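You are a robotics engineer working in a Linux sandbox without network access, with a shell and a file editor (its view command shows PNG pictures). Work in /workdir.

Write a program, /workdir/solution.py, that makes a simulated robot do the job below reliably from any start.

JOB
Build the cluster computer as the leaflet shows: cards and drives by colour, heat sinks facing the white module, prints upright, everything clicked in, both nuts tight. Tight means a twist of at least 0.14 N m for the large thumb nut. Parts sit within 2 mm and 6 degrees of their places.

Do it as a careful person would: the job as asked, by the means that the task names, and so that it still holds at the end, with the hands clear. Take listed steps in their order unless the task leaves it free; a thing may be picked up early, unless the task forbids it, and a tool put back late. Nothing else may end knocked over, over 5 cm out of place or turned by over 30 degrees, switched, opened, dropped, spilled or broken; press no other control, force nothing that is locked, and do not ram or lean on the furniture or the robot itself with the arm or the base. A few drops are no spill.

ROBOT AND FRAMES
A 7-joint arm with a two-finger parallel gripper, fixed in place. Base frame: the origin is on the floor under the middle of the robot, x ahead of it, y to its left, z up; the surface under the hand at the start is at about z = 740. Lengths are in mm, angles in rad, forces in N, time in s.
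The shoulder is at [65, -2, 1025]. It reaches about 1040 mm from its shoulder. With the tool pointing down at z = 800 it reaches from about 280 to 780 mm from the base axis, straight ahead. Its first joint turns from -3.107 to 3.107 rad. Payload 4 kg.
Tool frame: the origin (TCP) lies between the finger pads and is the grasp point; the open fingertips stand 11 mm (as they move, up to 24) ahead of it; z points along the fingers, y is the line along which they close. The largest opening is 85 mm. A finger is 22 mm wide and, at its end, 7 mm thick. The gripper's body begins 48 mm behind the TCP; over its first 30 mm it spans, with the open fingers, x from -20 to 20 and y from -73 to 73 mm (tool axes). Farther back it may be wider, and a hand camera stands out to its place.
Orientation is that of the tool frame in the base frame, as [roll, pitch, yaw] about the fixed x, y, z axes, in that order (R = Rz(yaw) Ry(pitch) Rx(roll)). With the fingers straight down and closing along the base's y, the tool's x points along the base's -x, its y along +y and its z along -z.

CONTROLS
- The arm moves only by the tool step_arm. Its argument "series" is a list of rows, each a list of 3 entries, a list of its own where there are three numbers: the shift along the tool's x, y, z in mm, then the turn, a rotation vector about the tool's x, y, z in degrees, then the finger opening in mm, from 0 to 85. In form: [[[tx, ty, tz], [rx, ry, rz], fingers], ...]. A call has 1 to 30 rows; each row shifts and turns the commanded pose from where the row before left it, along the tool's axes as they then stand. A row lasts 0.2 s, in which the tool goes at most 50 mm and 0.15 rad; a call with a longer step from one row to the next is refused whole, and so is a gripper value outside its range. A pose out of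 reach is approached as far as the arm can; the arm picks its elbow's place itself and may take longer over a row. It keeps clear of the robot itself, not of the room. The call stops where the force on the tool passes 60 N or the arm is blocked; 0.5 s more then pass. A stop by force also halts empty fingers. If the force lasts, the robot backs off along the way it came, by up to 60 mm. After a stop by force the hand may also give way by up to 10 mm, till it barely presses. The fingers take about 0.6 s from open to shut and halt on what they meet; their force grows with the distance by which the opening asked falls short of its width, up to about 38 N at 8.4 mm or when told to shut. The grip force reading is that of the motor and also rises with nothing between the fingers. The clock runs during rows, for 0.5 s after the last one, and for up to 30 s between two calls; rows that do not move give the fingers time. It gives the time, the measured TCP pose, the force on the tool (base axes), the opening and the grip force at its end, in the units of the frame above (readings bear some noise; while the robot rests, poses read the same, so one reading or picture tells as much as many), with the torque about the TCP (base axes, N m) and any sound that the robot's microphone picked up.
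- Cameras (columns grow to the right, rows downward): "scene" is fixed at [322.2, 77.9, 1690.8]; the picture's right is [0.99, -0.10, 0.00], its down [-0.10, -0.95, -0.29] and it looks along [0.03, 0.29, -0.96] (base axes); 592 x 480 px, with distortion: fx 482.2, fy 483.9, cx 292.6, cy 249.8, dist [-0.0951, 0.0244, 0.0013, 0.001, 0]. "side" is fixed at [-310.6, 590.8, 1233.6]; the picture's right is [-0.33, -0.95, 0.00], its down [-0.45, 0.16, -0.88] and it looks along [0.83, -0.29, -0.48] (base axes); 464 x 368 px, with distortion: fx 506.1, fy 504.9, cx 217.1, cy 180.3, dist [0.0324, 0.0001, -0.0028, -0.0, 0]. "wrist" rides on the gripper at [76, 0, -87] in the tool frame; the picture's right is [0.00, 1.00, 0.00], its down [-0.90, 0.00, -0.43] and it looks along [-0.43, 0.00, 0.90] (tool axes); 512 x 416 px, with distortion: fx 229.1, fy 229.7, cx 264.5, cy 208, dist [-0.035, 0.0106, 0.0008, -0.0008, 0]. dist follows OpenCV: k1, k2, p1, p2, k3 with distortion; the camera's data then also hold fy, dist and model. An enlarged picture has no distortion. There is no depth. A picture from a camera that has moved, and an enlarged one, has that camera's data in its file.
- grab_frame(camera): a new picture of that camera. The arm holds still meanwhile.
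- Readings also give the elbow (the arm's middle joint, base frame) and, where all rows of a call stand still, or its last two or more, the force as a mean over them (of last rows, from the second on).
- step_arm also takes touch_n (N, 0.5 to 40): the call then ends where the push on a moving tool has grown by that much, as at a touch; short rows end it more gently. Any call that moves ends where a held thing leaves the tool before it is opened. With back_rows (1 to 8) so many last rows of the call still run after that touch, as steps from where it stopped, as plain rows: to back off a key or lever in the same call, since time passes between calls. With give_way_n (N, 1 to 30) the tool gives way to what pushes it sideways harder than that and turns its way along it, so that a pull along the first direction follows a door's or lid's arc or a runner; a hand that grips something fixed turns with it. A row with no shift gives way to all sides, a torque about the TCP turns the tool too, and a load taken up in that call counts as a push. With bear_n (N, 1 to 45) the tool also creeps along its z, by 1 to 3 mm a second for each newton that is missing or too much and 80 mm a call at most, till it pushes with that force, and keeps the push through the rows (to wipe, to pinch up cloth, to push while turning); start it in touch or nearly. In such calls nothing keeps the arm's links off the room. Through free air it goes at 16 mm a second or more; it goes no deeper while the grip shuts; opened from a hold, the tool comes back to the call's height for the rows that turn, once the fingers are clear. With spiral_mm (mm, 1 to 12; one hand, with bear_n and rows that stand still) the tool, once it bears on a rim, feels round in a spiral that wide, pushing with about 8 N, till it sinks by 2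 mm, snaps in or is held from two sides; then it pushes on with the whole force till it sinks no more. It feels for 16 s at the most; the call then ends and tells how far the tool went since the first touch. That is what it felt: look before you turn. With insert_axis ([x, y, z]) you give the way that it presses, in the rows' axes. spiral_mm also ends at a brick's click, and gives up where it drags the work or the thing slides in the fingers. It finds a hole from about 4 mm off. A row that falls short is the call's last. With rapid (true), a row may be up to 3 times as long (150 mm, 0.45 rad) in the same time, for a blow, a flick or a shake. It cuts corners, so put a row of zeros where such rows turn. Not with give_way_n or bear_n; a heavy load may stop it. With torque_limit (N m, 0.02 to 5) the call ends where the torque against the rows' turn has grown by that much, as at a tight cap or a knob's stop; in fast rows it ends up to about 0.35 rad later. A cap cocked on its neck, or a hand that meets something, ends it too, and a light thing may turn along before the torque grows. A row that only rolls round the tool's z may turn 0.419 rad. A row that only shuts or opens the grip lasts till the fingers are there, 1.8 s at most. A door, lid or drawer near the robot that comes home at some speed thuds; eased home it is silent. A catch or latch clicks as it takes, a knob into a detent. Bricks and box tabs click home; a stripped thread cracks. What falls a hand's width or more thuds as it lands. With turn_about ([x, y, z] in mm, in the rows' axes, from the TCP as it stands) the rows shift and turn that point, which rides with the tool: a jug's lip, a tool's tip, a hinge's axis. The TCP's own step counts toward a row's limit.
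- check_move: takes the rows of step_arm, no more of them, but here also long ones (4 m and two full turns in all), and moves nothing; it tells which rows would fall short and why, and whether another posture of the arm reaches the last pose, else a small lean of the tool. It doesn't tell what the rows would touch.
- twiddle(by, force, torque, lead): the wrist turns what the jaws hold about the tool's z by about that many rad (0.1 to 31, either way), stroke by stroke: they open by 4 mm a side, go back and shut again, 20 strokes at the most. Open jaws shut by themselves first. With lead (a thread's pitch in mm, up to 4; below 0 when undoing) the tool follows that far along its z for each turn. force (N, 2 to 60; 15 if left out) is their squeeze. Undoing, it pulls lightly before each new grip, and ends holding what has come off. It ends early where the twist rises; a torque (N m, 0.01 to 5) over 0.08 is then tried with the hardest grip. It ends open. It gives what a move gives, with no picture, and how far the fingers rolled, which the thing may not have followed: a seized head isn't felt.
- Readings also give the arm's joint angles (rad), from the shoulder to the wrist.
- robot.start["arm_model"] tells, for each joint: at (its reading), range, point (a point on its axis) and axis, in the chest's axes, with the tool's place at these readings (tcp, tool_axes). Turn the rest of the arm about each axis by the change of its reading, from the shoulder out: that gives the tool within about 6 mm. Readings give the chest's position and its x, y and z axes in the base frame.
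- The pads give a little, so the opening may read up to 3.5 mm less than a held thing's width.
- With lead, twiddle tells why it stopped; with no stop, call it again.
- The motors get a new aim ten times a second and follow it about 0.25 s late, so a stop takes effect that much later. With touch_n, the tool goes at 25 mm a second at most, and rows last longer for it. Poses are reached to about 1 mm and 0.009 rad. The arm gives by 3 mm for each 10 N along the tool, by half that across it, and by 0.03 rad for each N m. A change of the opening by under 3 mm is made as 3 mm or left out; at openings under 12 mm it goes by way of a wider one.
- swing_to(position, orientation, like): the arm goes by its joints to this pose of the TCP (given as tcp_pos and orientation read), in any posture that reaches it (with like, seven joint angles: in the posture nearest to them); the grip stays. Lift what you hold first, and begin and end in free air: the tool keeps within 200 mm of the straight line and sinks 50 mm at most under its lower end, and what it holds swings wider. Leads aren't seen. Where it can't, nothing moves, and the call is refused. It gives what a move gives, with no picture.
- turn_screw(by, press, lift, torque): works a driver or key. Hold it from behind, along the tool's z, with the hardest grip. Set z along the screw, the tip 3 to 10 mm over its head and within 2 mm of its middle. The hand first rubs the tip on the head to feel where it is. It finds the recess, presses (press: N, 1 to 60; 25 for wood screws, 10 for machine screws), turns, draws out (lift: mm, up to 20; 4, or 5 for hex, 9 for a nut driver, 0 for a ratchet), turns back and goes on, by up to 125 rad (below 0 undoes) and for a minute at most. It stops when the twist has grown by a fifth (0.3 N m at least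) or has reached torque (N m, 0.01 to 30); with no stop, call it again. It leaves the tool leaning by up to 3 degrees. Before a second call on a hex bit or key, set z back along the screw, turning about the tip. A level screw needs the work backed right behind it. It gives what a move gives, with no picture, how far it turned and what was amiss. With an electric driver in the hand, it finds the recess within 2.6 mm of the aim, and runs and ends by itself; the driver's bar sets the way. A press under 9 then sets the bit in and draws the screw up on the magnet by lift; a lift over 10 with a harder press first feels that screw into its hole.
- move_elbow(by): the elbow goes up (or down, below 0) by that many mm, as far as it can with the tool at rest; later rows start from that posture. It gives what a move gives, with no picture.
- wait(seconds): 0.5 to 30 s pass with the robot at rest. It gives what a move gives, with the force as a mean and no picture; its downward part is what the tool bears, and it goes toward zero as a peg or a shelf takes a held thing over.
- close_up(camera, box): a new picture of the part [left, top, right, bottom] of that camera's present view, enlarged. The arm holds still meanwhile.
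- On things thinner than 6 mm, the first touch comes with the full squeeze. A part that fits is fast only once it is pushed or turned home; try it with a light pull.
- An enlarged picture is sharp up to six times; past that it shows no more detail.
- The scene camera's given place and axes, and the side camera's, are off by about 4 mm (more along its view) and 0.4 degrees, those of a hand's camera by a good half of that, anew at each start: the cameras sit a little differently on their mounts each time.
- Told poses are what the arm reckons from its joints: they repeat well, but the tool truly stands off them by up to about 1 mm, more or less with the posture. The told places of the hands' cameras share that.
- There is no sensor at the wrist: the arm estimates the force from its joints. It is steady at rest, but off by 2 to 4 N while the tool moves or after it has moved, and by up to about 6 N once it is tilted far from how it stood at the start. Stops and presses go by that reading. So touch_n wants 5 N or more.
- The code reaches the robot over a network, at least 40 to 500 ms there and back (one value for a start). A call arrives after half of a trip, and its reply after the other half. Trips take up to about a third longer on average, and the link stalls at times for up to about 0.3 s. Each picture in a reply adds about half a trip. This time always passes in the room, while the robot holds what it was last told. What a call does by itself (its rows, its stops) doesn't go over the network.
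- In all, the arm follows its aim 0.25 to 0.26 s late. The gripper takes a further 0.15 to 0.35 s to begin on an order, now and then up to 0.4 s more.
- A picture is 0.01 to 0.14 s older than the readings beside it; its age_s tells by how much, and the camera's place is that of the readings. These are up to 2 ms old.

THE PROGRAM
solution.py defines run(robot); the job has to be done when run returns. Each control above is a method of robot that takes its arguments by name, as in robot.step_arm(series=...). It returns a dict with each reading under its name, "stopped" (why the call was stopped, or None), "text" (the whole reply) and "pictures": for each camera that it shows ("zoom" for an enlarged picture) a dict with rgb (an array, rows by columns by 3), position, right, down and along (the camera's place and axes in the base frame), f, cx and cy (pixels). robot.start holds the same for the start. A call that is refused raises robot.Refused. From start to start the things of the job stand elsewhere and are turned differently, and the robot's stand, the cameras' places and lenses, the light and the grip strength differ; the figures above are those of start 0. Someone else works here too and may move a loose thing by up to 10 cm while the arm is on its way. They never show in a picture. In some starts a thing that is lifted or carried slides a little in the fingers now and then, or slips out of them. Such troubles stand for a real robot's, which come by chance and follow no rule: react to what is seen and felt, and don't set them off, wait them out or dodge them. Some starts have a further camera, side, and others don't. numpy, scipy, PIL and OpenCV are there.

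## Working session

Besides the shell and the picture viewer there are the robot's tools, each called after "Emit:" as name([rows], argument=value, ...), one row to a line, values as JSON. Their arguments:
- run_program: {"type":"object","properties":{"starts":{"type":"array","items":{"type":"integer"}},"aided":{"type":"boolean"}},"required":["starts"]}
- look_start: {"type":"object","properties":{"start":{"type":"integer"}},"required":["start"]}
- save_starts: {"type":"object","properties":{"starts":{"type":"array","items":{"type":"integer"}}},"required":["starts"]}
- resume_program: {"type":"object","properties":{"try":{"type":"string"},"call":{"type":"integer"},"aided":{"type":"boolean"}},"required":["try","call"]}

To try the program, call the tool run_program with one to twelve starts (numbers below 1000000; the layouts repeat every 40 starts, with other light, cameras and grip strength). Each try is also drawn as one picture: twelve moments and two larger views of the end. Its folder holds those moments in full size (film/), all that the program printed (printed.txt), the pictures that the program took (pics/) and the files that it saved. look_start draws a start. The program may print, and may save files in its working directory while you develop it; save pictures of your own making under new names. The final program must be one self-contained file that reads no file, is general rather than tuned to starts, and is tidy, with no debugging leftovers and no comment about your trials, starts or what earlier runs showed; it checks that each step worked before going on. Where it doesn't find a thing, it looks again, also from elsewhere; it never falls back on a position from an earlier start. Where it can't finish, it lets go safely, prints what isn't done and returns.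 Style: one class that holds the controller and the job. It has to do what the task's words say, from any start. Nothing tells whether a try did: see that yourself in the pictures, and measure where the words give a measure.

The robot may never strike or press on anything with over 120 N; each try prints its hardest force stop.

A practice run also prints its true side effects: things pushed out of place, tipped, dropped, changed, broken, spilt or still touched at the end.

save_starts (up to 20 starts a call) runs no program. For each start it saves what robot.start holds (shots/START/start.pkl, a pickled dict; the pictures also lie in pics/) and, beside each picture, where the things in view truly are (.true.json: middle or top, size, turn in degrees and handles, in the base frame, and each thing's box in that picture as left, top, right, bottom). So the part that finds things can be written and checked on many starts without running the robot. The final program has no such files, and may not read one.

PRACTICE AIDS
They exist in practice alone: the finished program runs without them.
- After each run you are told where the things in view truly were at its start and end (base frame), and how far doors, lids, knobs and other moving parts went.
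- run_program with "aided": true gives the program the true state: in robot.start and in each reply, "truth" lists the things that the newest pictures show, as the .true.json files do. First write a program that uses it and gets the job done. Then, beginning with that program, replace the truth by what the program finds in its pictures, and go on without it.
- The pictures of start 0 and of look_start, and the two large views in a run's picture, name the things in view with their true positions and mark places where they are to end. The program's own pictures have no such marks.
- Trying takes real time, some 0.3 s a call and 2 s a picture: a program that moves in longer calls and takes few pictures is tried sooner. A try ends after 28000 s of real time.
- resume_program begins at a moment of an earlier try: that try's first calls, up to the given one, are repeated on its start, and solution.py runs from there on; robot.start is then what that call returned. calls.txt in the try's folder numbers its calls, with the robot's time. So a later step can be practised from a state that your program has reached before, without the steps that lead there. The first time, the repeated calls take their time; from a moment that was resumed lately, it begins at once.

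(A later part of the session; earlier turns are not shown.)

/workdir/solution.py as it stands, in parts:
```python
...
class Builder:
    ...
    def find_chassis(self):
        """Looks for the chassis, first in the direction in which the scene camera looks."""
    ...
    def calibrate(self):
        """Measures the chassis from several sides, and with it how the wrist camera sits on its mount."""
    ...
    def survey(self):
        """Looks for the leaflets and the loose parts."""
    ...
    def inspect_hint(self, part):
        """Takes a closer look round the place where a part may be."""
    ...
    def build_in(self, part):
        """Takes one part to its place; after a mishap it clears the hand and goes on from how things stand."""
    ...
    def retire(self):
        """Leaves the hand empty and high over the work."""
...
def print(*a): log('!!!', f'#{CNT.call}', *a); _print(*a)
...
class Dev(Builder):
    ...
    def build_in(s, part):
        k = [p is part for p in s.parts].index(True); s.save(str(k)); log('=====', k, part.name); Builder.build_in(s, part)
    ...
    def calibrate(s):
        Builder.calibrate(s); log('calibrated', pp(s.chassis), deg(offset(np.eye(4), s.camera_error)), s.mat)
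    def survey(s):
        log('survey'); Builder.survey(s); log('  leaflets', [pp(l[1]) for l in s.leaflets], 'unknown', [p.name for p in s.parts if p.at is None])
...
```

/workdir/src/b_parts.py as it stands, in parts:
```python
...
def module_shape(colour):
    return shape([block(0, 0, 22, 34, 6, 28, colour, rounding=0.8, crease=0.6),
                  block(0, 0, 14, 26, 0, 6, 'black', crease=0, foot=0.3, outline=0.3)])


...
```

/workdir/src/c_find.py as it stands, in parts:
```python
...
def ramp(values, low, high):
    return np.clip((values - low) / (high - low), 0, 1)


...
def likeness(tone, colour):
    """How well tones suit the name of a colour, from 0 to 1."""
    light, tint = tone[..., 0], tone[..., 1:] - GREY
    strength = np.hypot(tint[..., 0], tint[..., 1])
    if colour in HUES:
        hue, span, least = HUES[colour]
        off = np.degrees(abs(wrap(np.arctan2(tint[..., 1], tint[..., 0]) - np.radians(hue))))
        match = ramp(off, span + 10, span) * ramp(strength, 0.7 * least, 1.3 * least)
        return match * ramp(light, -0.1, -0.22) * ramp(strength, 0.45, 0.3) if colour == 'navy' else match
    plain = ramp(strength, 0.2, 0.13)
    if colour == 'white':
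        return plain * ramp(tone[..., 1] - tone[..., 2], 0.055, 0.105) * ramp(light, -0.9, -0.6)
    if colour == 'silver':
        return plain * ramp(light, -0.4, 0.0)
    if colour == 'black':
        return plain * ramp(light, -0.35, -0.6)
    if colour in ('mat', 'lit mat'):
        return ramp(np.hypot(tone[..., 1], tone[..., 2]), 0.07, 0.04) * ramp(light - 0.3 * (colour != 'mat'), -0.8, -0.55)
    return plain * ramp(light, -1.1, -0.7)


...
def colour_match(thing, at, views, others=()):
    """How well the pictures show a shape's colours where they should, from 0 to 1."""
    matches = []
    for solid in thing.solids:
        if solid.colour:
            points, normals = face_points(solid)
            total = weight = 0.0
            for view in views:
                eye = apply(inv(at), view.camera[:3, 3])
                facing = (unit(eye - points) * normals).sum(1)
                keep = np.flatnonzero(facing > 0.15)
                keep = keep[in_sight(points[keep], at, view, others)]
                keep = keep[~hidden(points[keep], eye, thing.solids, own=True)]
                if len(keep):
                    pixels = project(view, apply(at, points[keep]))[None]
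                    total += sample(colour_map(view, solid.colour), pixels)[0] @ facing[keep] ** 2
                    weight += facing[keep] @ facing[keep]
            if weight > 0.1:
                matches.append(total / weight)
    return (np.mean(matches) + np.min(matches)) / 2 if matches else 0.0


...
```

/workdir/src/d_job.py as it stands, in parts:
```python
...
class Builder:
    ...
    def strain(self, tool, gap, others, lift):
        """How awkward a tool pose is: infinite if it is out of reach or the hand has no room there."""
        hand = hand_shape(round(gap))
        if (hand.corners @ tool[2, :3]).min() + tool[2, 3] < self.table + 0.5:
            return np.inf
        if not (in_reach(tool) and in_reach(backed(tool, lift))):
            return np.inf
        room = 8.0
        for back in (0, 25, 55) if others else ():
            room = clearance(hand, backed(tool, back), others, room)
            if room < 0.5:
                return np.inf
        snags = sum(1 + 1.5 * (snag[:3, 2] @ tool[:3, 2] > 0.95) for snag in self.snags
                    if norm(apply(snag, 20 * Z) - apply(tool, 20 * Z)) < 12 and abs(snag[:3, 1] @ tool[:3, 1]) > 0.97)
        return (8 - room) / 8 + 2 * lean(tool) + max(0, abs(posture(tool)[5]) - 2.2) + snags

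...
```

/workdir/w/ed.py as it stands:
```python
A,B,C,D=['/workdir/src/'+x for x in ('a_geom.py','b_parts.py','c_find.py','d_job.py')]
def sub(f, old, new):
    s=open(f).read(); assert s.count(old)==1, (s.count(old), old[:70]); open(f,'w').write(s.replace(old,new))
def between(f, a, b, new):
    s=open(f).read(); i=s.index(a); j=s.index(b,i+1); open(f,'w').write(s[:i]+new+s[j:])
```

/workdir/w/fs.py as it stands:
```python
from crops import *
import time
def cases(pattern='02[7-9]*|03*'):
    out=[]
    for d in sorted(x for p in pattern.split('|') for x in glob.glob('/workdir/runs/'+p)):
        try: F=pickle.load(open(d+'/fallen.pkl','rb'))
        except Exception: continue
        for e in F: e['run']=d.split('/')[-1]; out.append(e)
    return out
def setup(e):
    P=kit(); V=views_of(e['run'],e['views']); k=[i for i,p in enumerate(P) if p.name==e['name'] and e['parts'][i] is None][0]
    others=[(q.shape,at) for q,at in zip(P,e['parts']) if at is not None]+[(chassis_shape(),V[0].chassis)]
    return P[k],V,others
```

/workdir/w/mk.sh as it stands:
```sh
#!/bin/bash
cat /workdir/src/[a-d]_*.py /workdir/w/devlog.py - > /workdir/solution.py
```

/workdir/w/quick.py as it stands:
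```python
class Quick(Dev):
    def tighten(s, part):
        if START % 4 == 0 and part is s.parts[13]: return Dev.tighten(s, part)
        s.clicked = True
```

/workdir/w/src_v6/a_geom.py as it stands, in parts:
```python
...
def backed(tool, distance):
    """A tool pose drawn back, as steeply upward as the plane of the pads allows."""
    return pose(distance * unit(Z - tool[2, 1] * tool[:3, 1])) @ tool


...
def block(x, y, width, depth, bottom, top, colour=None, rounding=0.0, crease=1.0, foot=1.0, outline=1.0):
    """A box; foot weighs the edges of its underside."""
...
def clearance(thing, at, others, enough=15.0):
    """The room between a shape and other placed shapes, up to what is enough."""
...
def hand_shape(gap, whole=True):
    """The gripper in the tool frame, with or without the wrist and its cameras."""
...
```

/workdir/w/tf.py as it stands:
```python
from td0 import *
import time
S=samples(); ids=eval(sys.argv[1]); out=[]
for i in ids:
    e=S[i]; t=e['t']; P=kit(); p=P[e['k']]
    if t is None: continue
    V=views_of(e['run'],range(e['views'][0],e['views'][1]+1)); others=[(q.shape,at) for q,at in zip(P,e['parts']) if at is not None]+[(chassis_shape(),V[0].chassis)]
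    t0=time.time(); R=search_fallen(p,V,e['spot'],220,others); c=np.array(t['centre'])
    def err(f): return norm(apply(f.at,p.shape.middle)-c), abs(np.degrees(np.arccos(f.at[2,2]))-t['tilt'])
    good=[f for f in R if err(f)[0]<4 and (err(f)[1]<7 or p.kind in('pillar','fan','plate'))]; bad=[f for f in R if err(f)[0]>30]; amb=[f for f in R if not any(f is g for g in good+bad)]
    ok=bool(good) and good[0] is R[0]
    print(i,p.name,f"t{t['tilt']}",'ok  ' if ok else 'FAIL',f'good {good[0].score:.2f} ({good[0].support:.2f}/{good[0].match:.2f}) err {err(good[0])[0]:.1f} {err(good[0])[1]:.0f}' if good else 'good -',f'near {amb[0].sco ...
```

```bash
cd /workdir/w; export OMP_NUM_THREADS=1 OPENBLAS_NUM_THREADS=1; cat > e2.py <<'E'
from ed import *
sub(B,"block(0, 0, 14, 26, 0, 6, 'black',","block(0, 0, 14, 26, 0, 6, 'dark',")
sub(C,"""    if colour == 'black':
        return plain * ramp(light, -0.35, -0.6)
""","""    if colour == 'black':
        return plain * ramp(light, -0.35, -0.6)
    if colour == 'dark':
        return ramp(light, -0.25, -0.55) * ramp(strength, 0.5, 0.3)
""")
sub(C,'''    """How well the pictures show a shape's colours where they should, from 0 to 1."""
    matches = []
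    for solid in thing.solids:
        if solid.colour:
''','''    """How well the pictures show a shape's colours where they should, from 0 to 1.

    A dark plug counts only where the thing has fallen over and bares it.
    """
    matches = []
    for solid in thing.solids:
        if solid.colour and (solid.colour != 'dark' or at[2, 2] < 0.8):
''')
sub(D,'''        for back in (0, 25, 55) if others else ():
            room = clearance(hand, backed(tool, back), others, room)
            if room < 0.5:
                return np.inf
''','''        for body, back in ((hand, 0), (hand, 25), (hand, 55), (hand_shape(round(gap - 7)), 0)) if others else ():
            room = clearance(body, backed(tool, back), others, room)
            if room < 0.5:
                return np.inf
''')
E
python3 e2.py; (timeout 570 python3 tg.py '[163,164]' > tg_out.txt 2>&1; python3 ti.py 025_start268 025_start273 >> tg_out.txt 2>&1 ) & timeout 570 python3 tf.py '[4,15,28,39,49,61]' > tf_c2.txt 2>&1; wait; cat tg_out.txt tf_c2.txt; ls ../runs/025_start284 ../runs/025_start291 | head -60; grep -h "== saved 15\|== saved 6 " ../runs/025*/log.txt | cut -c1-60; for d in ../runs/025*; do echo $d; grep '!!!' $d/log.txt | cut -c1-100; done
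```

```text
163 t40 64 white module r220 t90 d83 ok   good 0.73 err 0.5 1 near 0.52 7 0 far 0.61 shade 0.02 z [-0.8 -0.6 -0. ] y [ 0.6 -0.8  0. ] true yaw 177.0 14s
164 t40 73 white module r45 t90 d1 ok   good 0.75 err 1.1 0 near 0.45 4 90  shade 0.04 z [-0.8 -0.6  0. ] y [ 0.6 -0.8 -0. ] true yaw 177.0 8s
025_start268 2 blue card: 0.56/0.47  | nut: 0.51/0.95  23s
025_start273 2 yellow drive: NONE hint 1 0.66/0.18 | green drive: 0.59/0.30 e1.7 176° 22s
4 white module t0 ok   good 0.75 (0.75/0.99) err 1.3 0 near 0.55 3 48 far 0.25 13s
15 white module t90 ok   good 0.77 (0.77/0.91) err 1.1 0 near 0.69 6 0 far 0.29 15s
28 white module t0 ok   good 0.76 (0.76/0.99) err 1.0 0 near 0.69 5 90 far 0.37 13s
39 orange module t90 ok   good 0.82 (0.82/0.85) err 1.1 0 near 0.77 5 90 far 0.30 14s
49 white module t90 FAIL good 0.77 (0.77/0.78) err 0.6 1 near 0.77 5 2 far 0.64 11s
61 white module t0 ok   good 0.78 (0.78/0.99) err 1.1 0 near 0.59 4 87 far 0.35 11s
../runs/025_start284:
calls.txt
film
film.png
log.txt
ov
pics
printed.txt
solution.py
state_0.pkl
state_1.pkl
state_10.pkl
state_11.pkl
state_12.pkl
state_13.pkl
state_14.pkl
state_15.pkl
state_16.pkl
state_17.pkl
state_18.pkl
state_2.pkl
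state_3.pkl
state_4.pkl
state_5.pkl
state_6.pkl
state_7.pkl
state_8.pkl
state_9.pkl
state_c153.pkl
state_c43.pkl
views

../runs/025_start291:
calls.txt
film
film.png
log.txt
ov
pics
printed.txt
solution.py
state_0.pkl
state_1.pkl
state_10.pkl
state_11.pkl
state_12.pkl
state_13.pkl
state_14.pkl
state_15.pkl
state_16.pkl
state_17.pkl
state_18.pkl
state_2.pkl
state_3.pkl
state_4.pkl
state_5.pkl
state_6.pkl
state_7.pkl
state_8.pkl
state_9.pkl
== saved 6 at call 157 t=294.2 real 510 cpu 56 joints [1.145
== saved 15 at call 383 t=791.5 real 1220 cpu 82 joints [1.3
== saved 6 at call 177 t=347.4 real 510 cpu 62 joints [1.073
== saved 15 at call 385 t=642.2 real 933 cpu 91 joints [0.71
== saved 6 at call 151 t=260.5 real 458 cpu 55 joints [1.005
== saved 15 at call 350 t=515.1 real 853 cpu 89 joints [0.74
== saved 6 at call 158 t=279.3 real 491 cpu 55 joints [0.684
== saved 15 at call 356 t=509.0 real 853 cpu 82 joints [0.85
== saved 6 at call 182 t=345.3 real 560 cpu 61 joints [0.974
== saved 6 at call 203 t=325.2 real 547 cpu 65 joints [0.815
== saved 15 at call 443 t=772.8 real 1266 cpu 94 joints [0.7
== saved 6 at call 160 t=265.2 real 466 cpu 56 joints [0.927
== saved 15 at call 357 t=513.4 real 862 cpu 83 joints [0.79
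== saved 6 at call 155 t=261.3 real 470 cpu 58 joints [1.077
== saved 15 at call 359 t=516.2 real 883 cpu 101 joints [0.6
== saved 6 at call 153 t=271.6 real 482 cpu 57 joints [0.929
== saved 15 at call 360 t=539.1 real 907 cpu 87 joints [0.59
== saved 6 at call 157 t=267.2 real 447 cpu 56 joints [0.325
== saved 15 at call 365 t=532.9 real 860 cpu 85 joints [0.15
../runs/025_start268
!!! #428 green drive: it is not where it was seen
!!! #472 green drive: it is nowhere to be seen
!!! #497 green drive: it is not where it was seen
!!! #541 green drive: it is nowhere to be seen
!!! #566 green drive: it is not where it was seen
!!! #612 green drive: it is nowhere to be seen
!!! #634 green drive: it is not where it was seen
!!! #680 green drive: it is nowhere to be seen
!!! #702 green drive: it is not where it was seen
!!! #748 green drive: it is nowhere to be seen
!!! #750 Stopping: the green drive could not be built in.
!!! #751 Not built in: green drive, blue drive.
../runs/025_start273
!!! #43 backplane: it slipped out of the fingers
!!! #335 nut: it slipped out of the fingers
!!! #463 The cluster computer is built.
../runs/025_start279
!!! #433 The cluster computer is built.
../runs/025_start281
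!!! #437 The cluster computer is built.
../runs/025_start283
!!! #293 pillar: it is not where it was seen
!!! #327 pillar: it is not where it was seen
!!! #355 pillar: it is not where it was seen
!!! #407 pillar: it is not where it was seen
!!! #417 pillar: it is not where it was seen
!!! #451 pillar: it is not where it was seen
!!! #479 pillar: it is not where it was seen
!!! #489 pillar: it is not where it was seen
!!! #497 pillar: the hand has no room to take it
!!! #507 pillar: it is not where it was seen
!!! #509 Stopping: the pillar could not be built in.
!!! #510 Not built in: pillar, pillar, plate, nut, nut, red drive, yellow drive, green drive, blue d
../runs/025_start284
!!! #43 backplane: it slipped out of the fingers
!!! #153 guide: it slipped out of the fingers
!!! #536 The cluster computer is built.
../runs/025_start291
!!! #435 The cluster computer is built.
../runs/025_start294
!!! #446 The cluster computer is built.
../runs/025_start299
!!! #432 blue drive: it slipped out of the fingers
!!! #476 blue drive: it is nowhere to be seen
!!! #514 blue drive: it is nowhere to be seen
!!! #552 blue drive: it is nowhere to be seen
!!! #596 blue drive: it is nowhere to be seen
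!!! #642 blue drive: it is nowhere to be seen
!!! #680 blue drive: it is nowhere to be seen
!!! #720 blue drive: it is nowhere to be seen
!!! #764 blue drive: it is nowhere to be seen
!!! #802 blue drive: it is nowhere to be seen
!!! #804 Stopping: the blue drive could not be built in.
!!! #805 Not built in: blue drive.
../runs/025_start301
!!! #339 nut: it slipped out of the fingers
!!! #459 The cluster computer is built.
```

```bash
cd /workdir; cat >> w/drop2.py <<'E'
    def some(s, only):
        s.find_chassis(); s.calibrate(); s.survey()
        for k in only: s.inspect_hint(s.parts[k])
        s.rest(only)
    def rest(s, only):
        for k in only:
            if s.parts[k].done or (k >= 15 and not s.parts[k - 9].done): continue
            try: s.build_in(s.parts[k])
            except Trouble as t:
                print('GAVE UP', t); s.retire()
        s.retire()
E
(cat w/quick.py w/drop2.py; echo 'def run(robot):
    b = Dropper(robot); b.todo = [6 + START % 4, 15, 16, 17]; guarded(lambda: b.some([0, 3, 4, 6, 7, 8, 9, 15, 16, 17]))') | w/mk.sh; python3 -c "import ast;ast.parse(open('solution.py').read())"; cat w/rec.sh w/ov.py
```

```text
#!/bin/bash
# the recovery story of a log
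grep -E "=====|!!!|DROP|fallen pics|STAGE|straighten|Error|FLIPPED|plan .*" "$1" | awk '/=====/{h=$0; on=0; next} /!!!|DROP/{if(!on){print h}; on=1} on{print}' | sed -E "s/ +/ /g; s/\. / /g; s/\.\]/]/g; s/\.0,/,/g;s/\.0\]/]/g; s/\.0\)/)/g" | cut -c1-${2:-260}
import sys,cv2,numpy as np,glob,pickle
from show import tile
# ov.py size cols run:n,n,n ...
size=int(sys.argv[1]); ims=[];L=[]
for a in sys.argv[3:]:
    d,ns=a.split(':')
    for n in ns.split(','):
        raw=n.endswith('r'); n=int(n.rstrip('r')); im=None if raw else cv2.imread(f'/workdir/runs/{d}/ov/{n:03d}.jpg')
        im=np.clip(pickle.load(open(f'/workdir/runs/{d}/views/{n:03d}.pkl','rb'))['rgb']*1.25,0,255).astype(np.uint8) if im is None else im[...,::-1]
        s=size/max(im.shape[:2]); ims.append(cv2.resize(im,None,fx=s,fy=s,interpolation=cv2.INTER_AREA)); L.append(n)
tile(ims,int(sys.argv[2]),labels=L)
```

Emit:
run_program(starts=[0,5,14,15], aided=true)

```text
start 0: the program ran to its end; ended at 1670 s after 716 calls; force stops 0; side effects: none; picture: runs/028_start0/film.png
truly, at the start (base frame, mm): cluster chassis middle [410.0, 380.0, 789.0], turned -37.0 degrees; cream card guide middle [370.0, 590.0, 760.0], turned -34.0 degrees; cream card guide middle [417.0, 625.0, 760.0], turned -53.0 degrees; cooling fan middle [581.0, 449.0, 765.0], turned 153.0 degrees; silver pillar middle [480.0, 526.0, 785.0], turned -31.0 degrees; silver pillar middle [517.0, 504.0, 785.0], turned -31.0 degrees; black top plate middle [361.0, 217.0, 754.0], turned -39.0 degrees; green backplane middle [208.0, 372.0, 758.0], turned 160.0 degrees; orange power module middle [532.0, 217.0, 754.0], turned 60.0 degrees; white network module middle [518.0, 138.0, 754.0], turned 94.0 degrees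; red compute card middle [268.0, 486.0, 782.0], turned -42.0 degrees; red flash drive middle [569.0, 284.0, 763.0], turned -42.0 degrees; yellow compute card middle [223.0, 527.0, 782.0], turned -42.0 degrees; yellow flash drive middle [617.0, 242.0, 763.0], turned -42.0 degrees; green compute card middle [290.0, 466.0, 782.0], turned -42.0 degrees; green flash drive middle [545.0, 306.0, 763.0], turned -42.0 degrees
truly, at the end (base frame, mm): cluster chassis middle [410.0, 380.0, 789.0], turned -37.0 degrees; cream card guide middle [425.0, 400.0, 769.0], turned -37.0 degrees; cream card guide middle [383.0, 344.0, 769.0], turned 143.0 degrees; cooling fan middle [581.0, 449.0, 765.0], turned 153.0 degrees; silver pillar middle [480.0, 526.0, 785.0], turned -31.0 degrees; silver pillar middle [517.0, 504.0, 785.0], turned -31.0 degrees; black top plate middle [361.0, 217.0, 754.0], turned -39.0 degrees; green backplane middle [404.0, 372.0, 761.0], turned -37.0 degrees; orange power module middle [532.0, 217.0, 754.0], turned 60.0 degrees; white network module middle [518.0, 138.0, 754.0], turned 94.0 degrees; red compute card middle [375.0, 394.0, 798.0], turned -37.0 degrees; red flash drive middle [456.0, 346.0, 767.0], turned -36.0 degrees; yellow compute card middle [396.0, 379.0, 798.0], turned -37.0 degrees; yellow flash drive middle [394.0, 380.0, 846.0], turned 144.0 degrees; green compute card middle [416.0, 363.0, 798.0], turned -37.0 degrees; green flash drive middle [415.0, 365.0, 846.0], turned -38.0 degrees
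red card: DROPPED
red drive: DROPPED
red drive: it is not where it was seen
red drive: the hand has no room to take it
red drive: it is not where it was seen
red drive: it is not where it was seen
red drive: it is not where it was seen
red drive: the hand has no room to take it
red drive: it is not where it was seen
red drive: it is not where it was seen
GAVE UP the red drive could not be built in
yellow drive: DROPPED

start 5: the program ran to its end; ended at 2139 s after 813 calls; force stops 0; side effects: none; picture: runs/028_start5/film.png
truly, at the start (base frame, mm): cluster chassis middle [347.0, 393.0, 789.0], turned -49.0 degrees; cream card guide middle [261.0, 579.0, 760.0], turned -60.0 degrees; cream card guide middle [297.0, 637.0, 760.0], turned -55.0 degrees; cooling fan middle [600.0, 344.0, 765.0], turned 109.0 degrees; silver pillar middle [375.0, 548.0, 785.0], turned -63.0 degrees; silver pillar middle [395.0, 509.0, 785.0], turned -63.0 degrees; black top plate middle [327.0, 205.0, 754.0], turned -55.0 degrees; green backplane middle [105.0, 409.0, 757.0], turned -16.0 degrees; orange power module middle [469.0, 198.0, 754.0], turned -48.0 degrees; white network module middle [466.0, 133.0, 754.0], turned -141.0 degrees; red compute card middle [195.0, 511.0, 782.0], turned -46.0 degrees; red flash drive middle [503.0, 275.0, 763.0], turned -66.0 degrees; yellow compute card middle [153.0, 554.0, 782.0], turned -46.0 degrees; yellow flash drive middle [529.0, 216.0, 763.0], turned -66.0 degrees; green compute card middle [216.0, 489.0, 782.0], turned -46.0 degrees; green flash drive middle [490.0, 304.0, 763.0], turned -66.0 degrees
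truly, at the end (base frame, mm): cluster chassis middle [347.0, 393.0, 789.0], turned -49.0 degrees; cream card guide middle [313.0, 363.0, 770.0], turned 131.0 degrees; cream card guide middle [366.0, 409.0, 769.0], turned -49.0 degrees; cooling fan middle [600.0, 344.0, 765.0], turned 109.0 degrees; silver pillar middle [375.0, 548.0, 785.0], turned -63.0 degrees; silver pillar middle [395.0, 509.0, 785.0], turned -63.0 degrees; black top plate middle [327.0, 205.0, 754.0], turned -55.0 degrees; green backplane middle [339.0, 386.0, 761.0], turned -49.0 degrees; orange power module middle [469.0, 198.0, 754.0], turned -48.0 degrees; white network module middle [466.0, 133.0, 754.0], turned -141.0 degrees; red compute card middle [315.0, 415.0, 798.0], turned -49.0 degrees; red flash drive middle [314.0, 416.0, 846.0], turned -49.0 degrees; yellow compute card middle [347.0, 363.0, 781.0], turned -139.0 degrees; yellow flash drive middle [529.0, 216.0, 763.0], turned -67.0 degrees; green compute card middle [213.0, 491.0, 782.0], turned -46.0 degrees; green flash drive middle [492.0, 305.0, 763.0], turned -67.0 degrees
yellow card: DROPPED
yellow card: it would not go into its seat
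yellow card: it did not stay in its seat
yellow card: the hand has no room to take it
yellow card: the hand has no room to take it
yellow card: the hand has no room to take it
yellow card: the hand has no room to take it
yellow card: the hand has no room to take it
yellow card: the hand has no room to take it
GAVE UP the yellow card could not be built in
green card: it would not go into its seat
green card: it would not go into its seat
green card: it would not go into its seat
green card: it would not go into its seat
green card: it would not go into its seat
green card: it would not go into its seat
GAVE UP the green card could not be built in
blue card: it would not go into its seat
blue card: it would not go into its seat
blue card: it would not go into its seat
blue card: it would not go into its seat
blue card: it would not go into its seat
blue card: it would not go into its seat
GAVE UP the blue card could not be built in
red drive: DROPPED

start 14: the program ran to its end; ended at 3945 s after 1370 calls; force stops 0; side effects: none; picture: runs/028_start14/film.png
truly, at the start (base frame, mm): cluster chassis middle [289.0, 536.0, 789.0], turned -41.0 degrees; cream card guide middle [286.0, 885.0, 760.0], turned -116.0 degrees; cream card guide middle [225.0, 704.0, 760.0], turned 75.0 degrees; cooling fan middle [510.0, 473.0, 765.0], turned 145.0 degrees; silver pillar middle [324.0, 697.0, 785.0], turned -64.0 degrees; silver pillar middle [344.0, 658.0, 785.0], turned -64.0 degrees; black top plate middle [260.0, 334.0, 754.0], turned -46.0 degrees; green backplane middle [39.0, 750.0, 756.0], turned 57.0 degrees; orange power module middle [328.0, 369.0, 754.0], turned 22.0 degrees; white network module middle [389.0, 351.0, 754.0],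 turned 140.0 degrees; red compute card middle [112.0, 639.0, 782.0], turned -44.0 degrees; red flash drive middle [446.0, 423.0, 763.0], turned -46.0 degrees; yellow compute card middle [69.0, 681.0, 782.0], turned -44.0 degrees; yellow flash drive middle [491.0, 378.0, 763.0], turned -46.0 degrees; green compute card middle [134.0, 618.0, 782.0], turned -44.0 degrees; green flash drive middle [424.0, 446.0, 763.0], turned -46.0 degrees
truly, at the end (base frame, mm): cluster chassis middle [288.0, 536.0, 789.0], turned -41.0 degrees; cream card guide middle [259.0, 502.0, 769.0], turned 140.0 degrees; cream card guide middle [304.0, 555.0, 769.0], turned -41.0 degrees; cooling fan middle [510.0, 473.0, 765.0], turned 145.0 degrees; silver pillar middle [324.0, 697.0, 785.0], turned -64.0 degrees; silver pillar middle [344.0, 658.0, 785.0], turned -64.0 degrees; black top plate middle [260.0, 334.0, 754.0], turned -46.0 degrees; green backplane middle [281.0, 528.0, 761.0], turned -41.0 degrees; orange power module middle [328.0, 369.0, 754.0], turned 22.0 degrees; white network module middle [411.0, 337.0, 751.0], turned 146.0 degrees; red compute card middle [253.0, 553.0, 800.0], turned -41.0 degrees; red flash drive middle [-10.0, 592.0, 744.0], turned 6.0 degrees; yellow compute card middle [273.0, 536.0, 798.0], turned -41.0 degrees; yellow flash drive middle [190.0, 473.0, 744.0], turned -14.0 degrees; green compute card middle [293.0, 519.0, 798.0], turned -41.0 degrees; green flash drive middle [422.0, 480.0, 748.0], turned -38.0 degrees
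green card: DROPPED
red drive: DROPPED
red drive: the hand has no room to take it
red drive: the hand has no room to take it
GAVE UP the red drive could not be built in
yellow drive: DROPPED
yellow drive: the fingers met something beside it
GAVE UP the yellow drive could not be built in
green drive: DROPPED
green drive: the hand has no room to take it
green drive: the hand has no room to take it
green drive: it is not where it was seen
green drive: the fingers did not close on it squarely
green drive: the fingers did not close on it squarely
green drive: the hand has no room to take it
green drive: it is not where it was seen
green drive: it is not where it was seen
green drive: it is not where it was seen
green drive: it is not where it was seen
green drive: the hand has no room to take it
green drive: the hand has no room to take it
green drive: it is not where it was seen
GAVE UP the green drive could not be built in

start 15: the program ran to its end; ended at 3597 s after 1307 calls; force stops 0; side effects: none; picture: runs/028_start15/film.png
truly, at the start (base frame, mm): cluster chassis middle [473.0, 128.0, 789.0], turned -87.0 degrees; cream card guide middle [558.0, 277.0, 760.0], turned -11.0 degrees; cream card guide middle [579.0, 366.0, 760.0], turned 12.0 degrees; cooling fan middle [610.0, -36.0, 765.0], turned -165.0 degrees; silver pillar middle [582.0, 200.0, 785.0], turned -82.0 degrees; silver pillar middle [588.0, 156.0, 785.0], turned -82.0 degrees; black top plate middle [359.0, 68.0, 754.0], turned -87.0 degrees; green backplane middle [291.0, 327.0, 758.0], turned -51.0 degrees; orange power module middle [370.0, -72.0, 754.0], turned -17.0 degrees; white network module middle [458.0, -89.0, 754.0], turned 172.0 degrees; red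 compute card middle [443.0, 327.0, 782.0], turned -79.0 degrees; red flash drive middle [525.0, -64.0, 763.0], turned -87.0 degrees; yellow compute card middle [432.0, 386.0, 782.0], turned -79.0 degrees; yellow flash drive middle [529.0, -128.0, 763.0], turned -87.0 degrees; green compute card middle [449.0, 298.0, 782.0], turned -79.0 degrees; green flash drive middle [524.0, -32.0, 763.0], turned -87.0 degrees
truly, at the end (base frame, mm): cluster chassis middle [473.0, 128.0, 789.0], turned -87.0 degrees; cream card guide middle [498.0, 129.0, 769.0], turned -87.0 degrees; cream card guide middle [428.0, 126.0, 769.0], turned 93.0 degrees; cooling fan middle [610.0, -36.0, 765.0], turned -165.0 degrees; silver pillar middle [582.0, 200.0, 785.0], turned -82.0 degrees; silver pillar middle [588.0, 156.0, 785.0], turned -82.0 degrees; black top plate middle [359.0, 68.0, 754.0], turned -87.0 degrees; green backplane middle [463.0, 127.0, 761.0], turned -87.0 degrees; orange power module middle [370.0, -72.0, 754.0], turned -17.0 degrees; white network module middle [457.0, -89.0, 754.0], turned 175.0 degrees; red compute card middle [462.0, 164.0, 798.0], turned -87.0 degrees; red flash drive middle [575.0, 288.0, 744.0], turned 119.0 degrees; yellow compute card middle [462.0, 138.0, 800.0], turned -88.0 degrees; yellow flash drive middle [491.0, -121.0, 744.0], turned -123.0 degrees; green compute card middle [464.0, 113.0, 798.0], turned -87.0 degrees; green flash drive middle [420.0, -41.0, 748.0], turned -81.0 degrees
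blue card: DROPPED
blue card: the hand has no room to take it
blue card: the hand has no room to take it
blue card: the hand has no room to take it
blue card: the hand has no room to take it
blue card: the hand has no room to take it
blue card: the hand has no room to take it
GAVE UP the blue card could not be built in
red drive: DROPPED
GAVE UP the red drive could not be built in
yellow drive: DROPPED
yellow drive: the hand has no room to take it
yellow drive: the hand has no room to take it
yellow drive: the hand has no room to take it
yellow drive: the hand has no room to take it
yellow drive: the fingers met something beside it
yellow drive: the hand has no room to take it
yellow drive: the hand has no room to take it
GAVE UP the yellow drive could not be built in
green drive: DROPPED
green drive: the hand has no room to take it
green drive: it is not where it was seen
green drive: the hand has no room to take it
green drive: it is not where it was seen
green drive: the hand has no room to take it
green drive: the hand has no room to take it
green drive: the hand has no room to take it
green drive: it is not where it was seen
green drive: it is not where it was seen
green drive: the hand has no room to take it
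GAVE UP the green drive could not be built in
```

```bash
cd /workdir; bash w/rec.sh runs/028_start0/log.txt 230 | head -90
```

```text
===== 6 red card
DROP red card row 2
!!! #93 red card: DROPPED
 fallen pics 97-104 15s 0.70 (0.70/0.82) [268 487 783] up [0 0 1] | 0.45 (0.45/0.89) [278 480 787] up [-0.52 -0.04 0.85] | 0.42 (0.42/0.72) [247 507 800] up [0.85 0.21 0.48] TRUE [([268, 486, 782], 0, -43)]
 fallen pics 106-110 11s 0.68 (0.68/0.93) [268 487 782] up [-0 0 1] | 0.66 (0.66/0.96) [265 490 783] up [ 0 -0 1] | 0.40 (0.40/0.81) [258 493 782] up [0.23 0.06 0.97] TRUE [([268, 486, 782], 0, -43)]
 fallen pics 113-117 9s 0.69 (0.69/0.70) [268 487 782] up [-0 0 1] | 0.40 (0.40/0.93) [282 473 794] up [ 0.72 -0.01 0.7 ] | 0.38 (0.38/0.94) [281 475 790] up [-0.71 -0 0.7 ] TRUE [([268, 486, 782], 0, -43)]
 plan 44 [ 0 0 83.31] cost 0.00 gap 54.0 [ 1.17 529.5 827.69 0 -0 -1.91] 0.1s along [ 0 -0 -1] 
===== 15 red drive
DROP red drive row 5
!!! #216 red drive: DROPPED
 fallen pics 220-227 11s 0.69 (0.69/0.98) [455 347 766] up [0.9 0.38 0.23] | 0.43 (0.43/0.49) [387 408 837] up [-0.84 -0.48 -0.26] | 0.22 (0.22/0.38) [379 403 772] up [-0.77 -0.43 0.48] TRUE [([456, 346, 767], 90, -36)]
 fallen pics 229-233 10s 0.70 (0.70/0.41) [465 319 827] up [0.84 0.18 0.52] | 0.70 (0.70/0.60) [459 317 831] up [ 0.63 -0.5 0.59] | 0.70 (0.70/0.60) [459 317 831] up [-0.63 0.5 0.59] TRUE [([456, 346, 767], 90, -36)]
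 plan 17 [ 4.19 0 43.76] cost 0.33 gap 27.0 [ 1.18 446.7 844.13 -0.86 -0.01 -1.8 ] 10.2s along [-0.17 -0 -0.98] 
!!! #253 red drive: it is not where it was seen
 fallen pics 257-264 9s 0.56 (0.56/0.37) [378 402 817] up [ 0.77 -0.61 -0.17] | 0.01 (0.21/0.02) [341 417 775] up [0.46 0.1 0.88] | 0.00 (0.02/0.00) [343 388 803] up [-0.52 -0.83 0.19] TRUE [([456, 346, 767], 90, -36)]
 fallen pics 266-270 10s 0.45 (0.46/0.34) [359 391 800] up [-0.92 -0.12 0.38] | 0.43 (0.43/0.52) [361 383 778] up [-0.81 0.56 0.2 ] | 0.43 (0.43/0.49) [365 389 771] up [0.85 0.26 0.46] TRUE [([456, 346, 767], 90, -36)]
 fallen pics 272-288 18s 0.77 (0.77/0.93) [456 347 768] up [-0.92 0.37 0.08] | 0.67 (0.67/0.68) [194 613 744] up [ 0.99 -0.05 -0.09] | 0.56 (0.56/0.71) [385 378 853] up [-0.54 0.71 -0.44] TRUE [([456, 346, 767], 90, -36)]
 fallen pics 290-294 7s 0.70 (0.70/0.97) [456 347 769] up [ 0.98 0.18 -0.03] | 0.70 (0.70/0.97) [456 347 769] up [-0.98 -0.18 -0.03] | 0.67 (0.67/0.36) [459 319 823] up [-0.99 0.16 0.07] TRUE [([456, 346, 767], 90, -36)]
!!! #294 red drive: the hand has no room to take it
 fallen pics 300-307 11s 0.72 (0.72/0.97) [456 347 768] up [-0.98 -0.21 -0.05] | 0.63 (0.63/0.44) [473 325 850] up [ 0.61 0.72 -0.35] | 0.45 (0.45/0.71) [380 403 843] up [ 0.94 -0.12 -0.32] TRUE [([456, 346, 767], 90, -36)]
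 fallen pics 309-313 7s 0.69 (0.71/0.34) [463 321 828] up [-0.92 -0.18 -0.34] | 0.69 (0.71/0.34) [463 321 828] up [ 0.92 0.18 -0.34] | 0.68 (0.68/0.37) [460 321 831] up [-0.97 0.17 0.17] TRUE [([456, 346, 767], 90, -36)]
 plan 17 [-20.89 0 32.06] cost 2.00 gap 27.0 [ 1.2 460.03 842.5 -0.88 0.05 -1.86] 8.1s along [ 0.87 -0 -0.5 ] 
!!! #316 red drive: it is not where it was seen
 fallen pics 322-329 10s 0.58 (0.58/0.37) [377 401 817] up [ 0.9 0.38 -0.18] | 0.00 (0.16/0.00) [343 416 785] up [ 0.65 0.51 -0.56] | 0.00 (0.02/0.00) [315 386 771] up [ 0.75 -0.09 0.65] TRUE [([456, 346, 767], 90, -36)]
 fallen pics 331-335 9s 0.53 (0.53/0.48) [374 391 769] up [0.94 0.21 0.26] | 0.53 (0.53/0.48) [374 391 769] up [-0.94 -0.21 0.26] | 0.53 (0.53/0.46) [364 377 777] up [-0.93 0 -0.37] TRUE [([456, 346, 767], 90, -36)]
 fallen pics 337-353 17s 0.73 (0.73/0.95) [456 347 770] up [ 0.97 -0.22 -0.11] | 0.61 (0.61/0.71) [201 612 747] up [ 0.96 -0.04 -0.27] | 0.42 (0.42/0.57) [356 397 802] up [-0.63 0.77 0.01] TRUE [([456, 346, 767], 90, -36)]
 fallen pics 355-359 9s 0.69 (0.69/0.49) [463 321 834] up [-0.67 -0.49 -0.56] | 0.69 (0.69/0.49) [463 321 834] up [ 0.67 0.49 -0.56] | 0.67 (0.67/0.36) [460 322 830] up [-0.96 0.22 0.17] TRUE [([456, 346, 767], 90, -36)]
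 plan 35 [-19.96 0 17.5 ] cost 0.90 gap 45 [ 0.18 463.08 847.22 0.84 0.04 -0.68] 11.8s along [ 1 -0 -0] STAGE [132 449 744] up [-1 0 0] lean 0
!!! #362 red drive: it is not where it was seen
 fallen pics 366-373 11s 0.70 (0.70/0.97) [455 347 768] up [-0.88 -0.37 0.3 ] | 0.22 (0.51/0.15) [363 385 815] up [-1 0.03 0.03] | 0.00 (0.31/0.00) [303 378 758] up [0.88 0.04 0.47] TRUE [([456, 346, 767], 90, -36)]
 fallen pics 375-379 8s 0.71 (0.72/0.35) [466 316 834] up [0.72 0.17 0.67] | 0.70 (0.70/0.41) [466 316 834] up [-0.71 -0.17 0.68] | 0.70 (0.70/0.97) [456 347 769] up [ 0.98 0.19 -0.03] TRUE [([456, 346, 767], 90, -36)]
 plan 17 [ 0 0 44.13] cost 0.00 gap 27.0 [ 1.17 453.45 851.9 -0.84 0.01 -1.82] 7.8s along [ 0 -0 -1] 
!!! #382 red drive: it is not where it was seen
 fallen pics 386-393 11s 0.37 (0.54/0.24) [377 401 817] up [ 0.95 0.29 -0.1 ] | 0.00 (0.24/0.00) [345 415 787] up [-0.67 -0.48 -0.56] | 0.00 (0.09/0.00) [322 420 752] up [-0.82 0.46 0.32] TRUE [([456, 346, 767], 90, -36)]
 fallen pics 395-399 9s 0.56 (0.56/0.54) [365 380 771] up [ 0.96 -0.22 0.18] | 0.56 (0.56/0.54) [365 380 771] up [-0.96 0.22 0.18] | 0.55 (0.55/0.54) [368 379 771] up [-0.96 -0.2 -0.21] TRUE [([456, 346, 767], 90, -36)]
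!!! #399 red drive: the hand has no room to take it
 fallen pics 407-414 11s 0.71 (0.71/0.97) [455 347 770] up [ 0.95 -0.3 -0.08] | 0.48 (0.48/0.77) [202 606 752] up [ 0.99 -0.12 -0.03] | 0.46 (0.46/0.78) [369 383 761] up [ 0.8 0.41 -0.44] TRUE [([456, 346, 767], 90, -36)]
 fallen pics 417-421 7s 0.67 (0.67/0.35) [461 321 831] up [-0.89 0.33 0.31] | 0.66 (0.66/0.94) [456 347 768] up [-0.98 0.17 -0.02] | 0.65 (0.65/0.94) [456 347 768] up [ 0.99 -0.16 -0.01] TRUE [([456, 346, 767], 90, -36)]
 fallen pics 423-427 9s 0.39 (0.39/0.72) [199 607 746] up [-0.99 -0.12 -0.13] | 0.39 (0.39/0.69) [193 608 746] up [-0.99 0.07 -0.07] | 0.39 (0.39/0.69) [193 608 746] up [ 0.99 -0.07 -0.07] TRUE [([456, 346, 767], 90, -36)]
 fallen pics 430-434 8s 0.57 (0.57/0.42) [376 374 846] up [ 0.98 0.2 -0.04] | 0.56 (0.56/0.56) [377 372 849] up [ 0.28 -0.85 0.44] | 0.56 (0.56/0.56) [377 372 849] up [-0.28 0.85 0.44] TRUE [([456, 346, 767], 90, -36)]
 fallen pics 437-441 8s 0.46 (0.46/0.37) [359 390 801] up [-0.96 -0.17 0.21] | 0.46 (0.46/0.37) [359 390 801] up [0.96 0.17 0.21] | 0.45 (0.50/0.32) [361 391 800] up [ 0.96 -0.17 -0.21] TRUE [([456, 346, 767], 90, -36)]
 plan 17 [-22.23 0 27.75] cost 3.00 gap 27 [ 0.47 436.58 854.39 0.32 -0.2 2.09] 10.4s along [ 0.87 -0 -0.5 ] 
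!!! #443 red drive: it is not where it was seen
 fallen pics 448-455 12s 0.76 (0.76/1.00) [456 347 769] up [ 0.97 0.15 -0.17] | 0.66 (0.66/1.00) [364 381 771] up [-0.93 -0.32 0.19] | 0.46 (0.46/0.51) [372 390 850] up [ 0.94 0.26 -0.23] TRUE [([456, 346, 767], 90, -36)]
 fallen pics 457-461 9s 0.70 (0.70/0.58) [467 313 841] up [0.71 0.17 0.68] | 0.70 (0.70/0.58) [467 313 841] up [-0.71 -0.17 0.68] | 0.70 (0.70/0.53) [465 313 849] up [-0.94 -0.23 0.25] TRUE [([456, 346, 767], 90, -36)]
 plan 17 [-0 -0 44.13] cost 0.00 gap 27.0 [ 1.14 404.69 859.54 -0.81 -0.16 1.54] 10.9s along [ 0 0 -1] 
!!! #463 red drive: it is not where it was seen
!!! #465 GAVE UP the red drive could not be built in
===== 16 yellow drive
DROP yellow drive row 2
!!! #474 yellow drive: DROPPED
 fallen pics 478-485 9s 0.71 (0.71/0.98) [637 225 745] up [-0.98 0.14 -0.16] | 0.33 (0.33/0.57) [613 335 758] up [ 0.92 -0.38 -0.11] TRUE [([637, 224, 744], 90, -37)]
 fallen pics 487-491 10s 0.67 (0.67/0.96) [637 226 745] up [-0.98 0.19 -0.03] | 0.66 (0.66/0.94) [637 225 745] up [ 1 -0.04 -0.01] | 0.62 (0.62/0.94) [640 228 745] up [-0.98 -0.18 -0.03] TRUE [([637, 224, 744], 90, -37)]
 fallen pics 493-497 11s 0.25 (0.25/0.57) [566 365 756] up [ 0.78 -0.14 0.61] | 0.20 (0.20/0.44) [566 364 759] up [-0.77 0.14 0.62] | 0.19 (0.19/0.36) [570 363 765] up [-0.76 0.63 -0.16] TRUE [([637, 224, 744], 90, -37)]
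 plan 35 [-19.96 -0 17.5 ] cost 0.90 gap 45 [ 0.29 650.93 765.05 0.16 0.1 -1.17] 10.4s along [ 1 0 -0] STAGE [348 557 744] up [-1 0 0] lean 0
 fallen pics 529-533 9s 0.70 (0.70/0.96) [348 557 745] up [1 0.08 0.01] | 0.70 (0.70/0.96) [348 557 745] up [-1 -0.08 0.01] | 0.60 (0.60/0.96) [345 558 745] up [-1 0.03 0.02] TRUE [([348, 556, 744], 90, 153), ([347, 555, 770], 88,
 plan 35 [19.96 0 17.5 ] cost 0.90 gap 45 [ 1.09 601.35 764.53 0.01 -0.08 0.03] 10.8s along [-1 -0 0] STAGE [348 557 744] up [1 0 0] lean 0
 fallen pics 547-551 10s 0.72 (0.72/0.95) [348 557 745] up [-0.99 -0.14 0.01] | 0.72 (0.72/0.95) [348 557 745] up [0.99 0.14 0.01] | 0.62 (0.62/0.95) [345 559 745] up [-0.99 0.13 -0.01] TRUE [([348, 556, 744], 90, 154), ([348, 557
 plan 35 [-19.96 -0 17.5 ] cost 0.90 gap 45 [ 1.08 579.84 764.8 0.02 -0.14 0.05] 11.8s along [ 1 0 -0] STAGE [348 557 744] up [-1 0 0] lean 0
 fallen pics 565-569 10s 0.74 (0.74/0.95) [348 558 745] up [-0.99 -0.17 0.01] | 0.74 (0.74/0.95) [348 558 745] up [0.99 0.17 0.01] | 0.61 (0.61/0.95) [345 559 745] up [-0.99 0.13 0.01] TRUE [([348, 557, 744], 90, 153), ([348, 556,
 plan 35 [-19.96 -0 17.5 ] cost 0.90 gap 45 [ 1.09 572.47 764.56 0.01 -0.17 0 ] 11.0s along [ 1 0 -0] STAGE [348 557 744] up [-1 0 0] lean 0
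 fallen pics 583-587 11s 0.74 (0.74/0.96) [347 556 745] up [-0.99 -0.16 0.02] | 0.74 (0.74/0.96) [347 556 745] up [0.99 0.16 0.02] | 0.62 (0.62/0.96) [345 557 746] up [-0.97 0.23 -0.01] TRUE [([347, 555, 744], 90, 153), ([347, 555
 plan 35 [-19.96 -0 17.5 ] cost 0.90 gap 45 [ 1.08 573.67 764.49 0.02 -0.16 0.01] 10.4s along [ 1 0 -0] STAGE [348 557 744] up [-1 0 0] lean 0
 fallen pics 601-605 8s 0.72 (0.72/0.95) [346 557 745] up [0.99 0.15 0.01] | 0.72 (0.72/0.95) [346 557 745] up [-0.99 -0.15 0.01] | 0.61 (0.61/0.95) [344 558 745] up [ 0.99 -0.17 0 ] TRUE [([346, 556, 744], 90, 153), ([348, 556, 7
 plan 35 [19.96 0 17.5 ] cost 0.90 gap 45 [ 1.09 576.8 764.63 0.01 -0.15 0.01] 6.5s along [-1 -0 0] STAGE [348 557 744] up [1 0 0] lean 0
 fallen pics 619-623 5s 0.71 (0.71/0.95) [347 556 745] up [0.98 0.19 0 ] | 0.71 (0.71/0.95) [347 556 745] up [-0.98 -0.19 0 ] | 0.58 (0.58/0.96) [344 557 745] up [-0.99 0.11 0.01] TRUE [([347, 555, 744], 90, 153), ([348, 557, 771]
 plan 35 [19.96 0 17.5 ] cost 0.90 gap 45 [ 1.09 562.59 764.81 0 -0.19 -0 ] 5.0s along [-1 -0 0] STAGE [348 557 744] up [1 0 0] lean 0
 fallen pics 637-641 5s 0.70 (0.70/0.95) [347 556 744] up [1 0.02 0.01] | 0.70 (0.70/0.95) [347 556 744] up [-1 -0.02 0.01] | 0.59 (0.59/0.96) [344 558 746] up [ 0.96 -0.27 -0 ] TRUE [([347, 555, 744], 90, 153), ([347, 556, 772], 
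 plan 17 [16.88 0 38.23] cost 3.00 gap 27 [ 1.53 684.88 761.52 -0.95 0.42 -2.01] 5.0s along [-0.5 -0 -0.87] 
```

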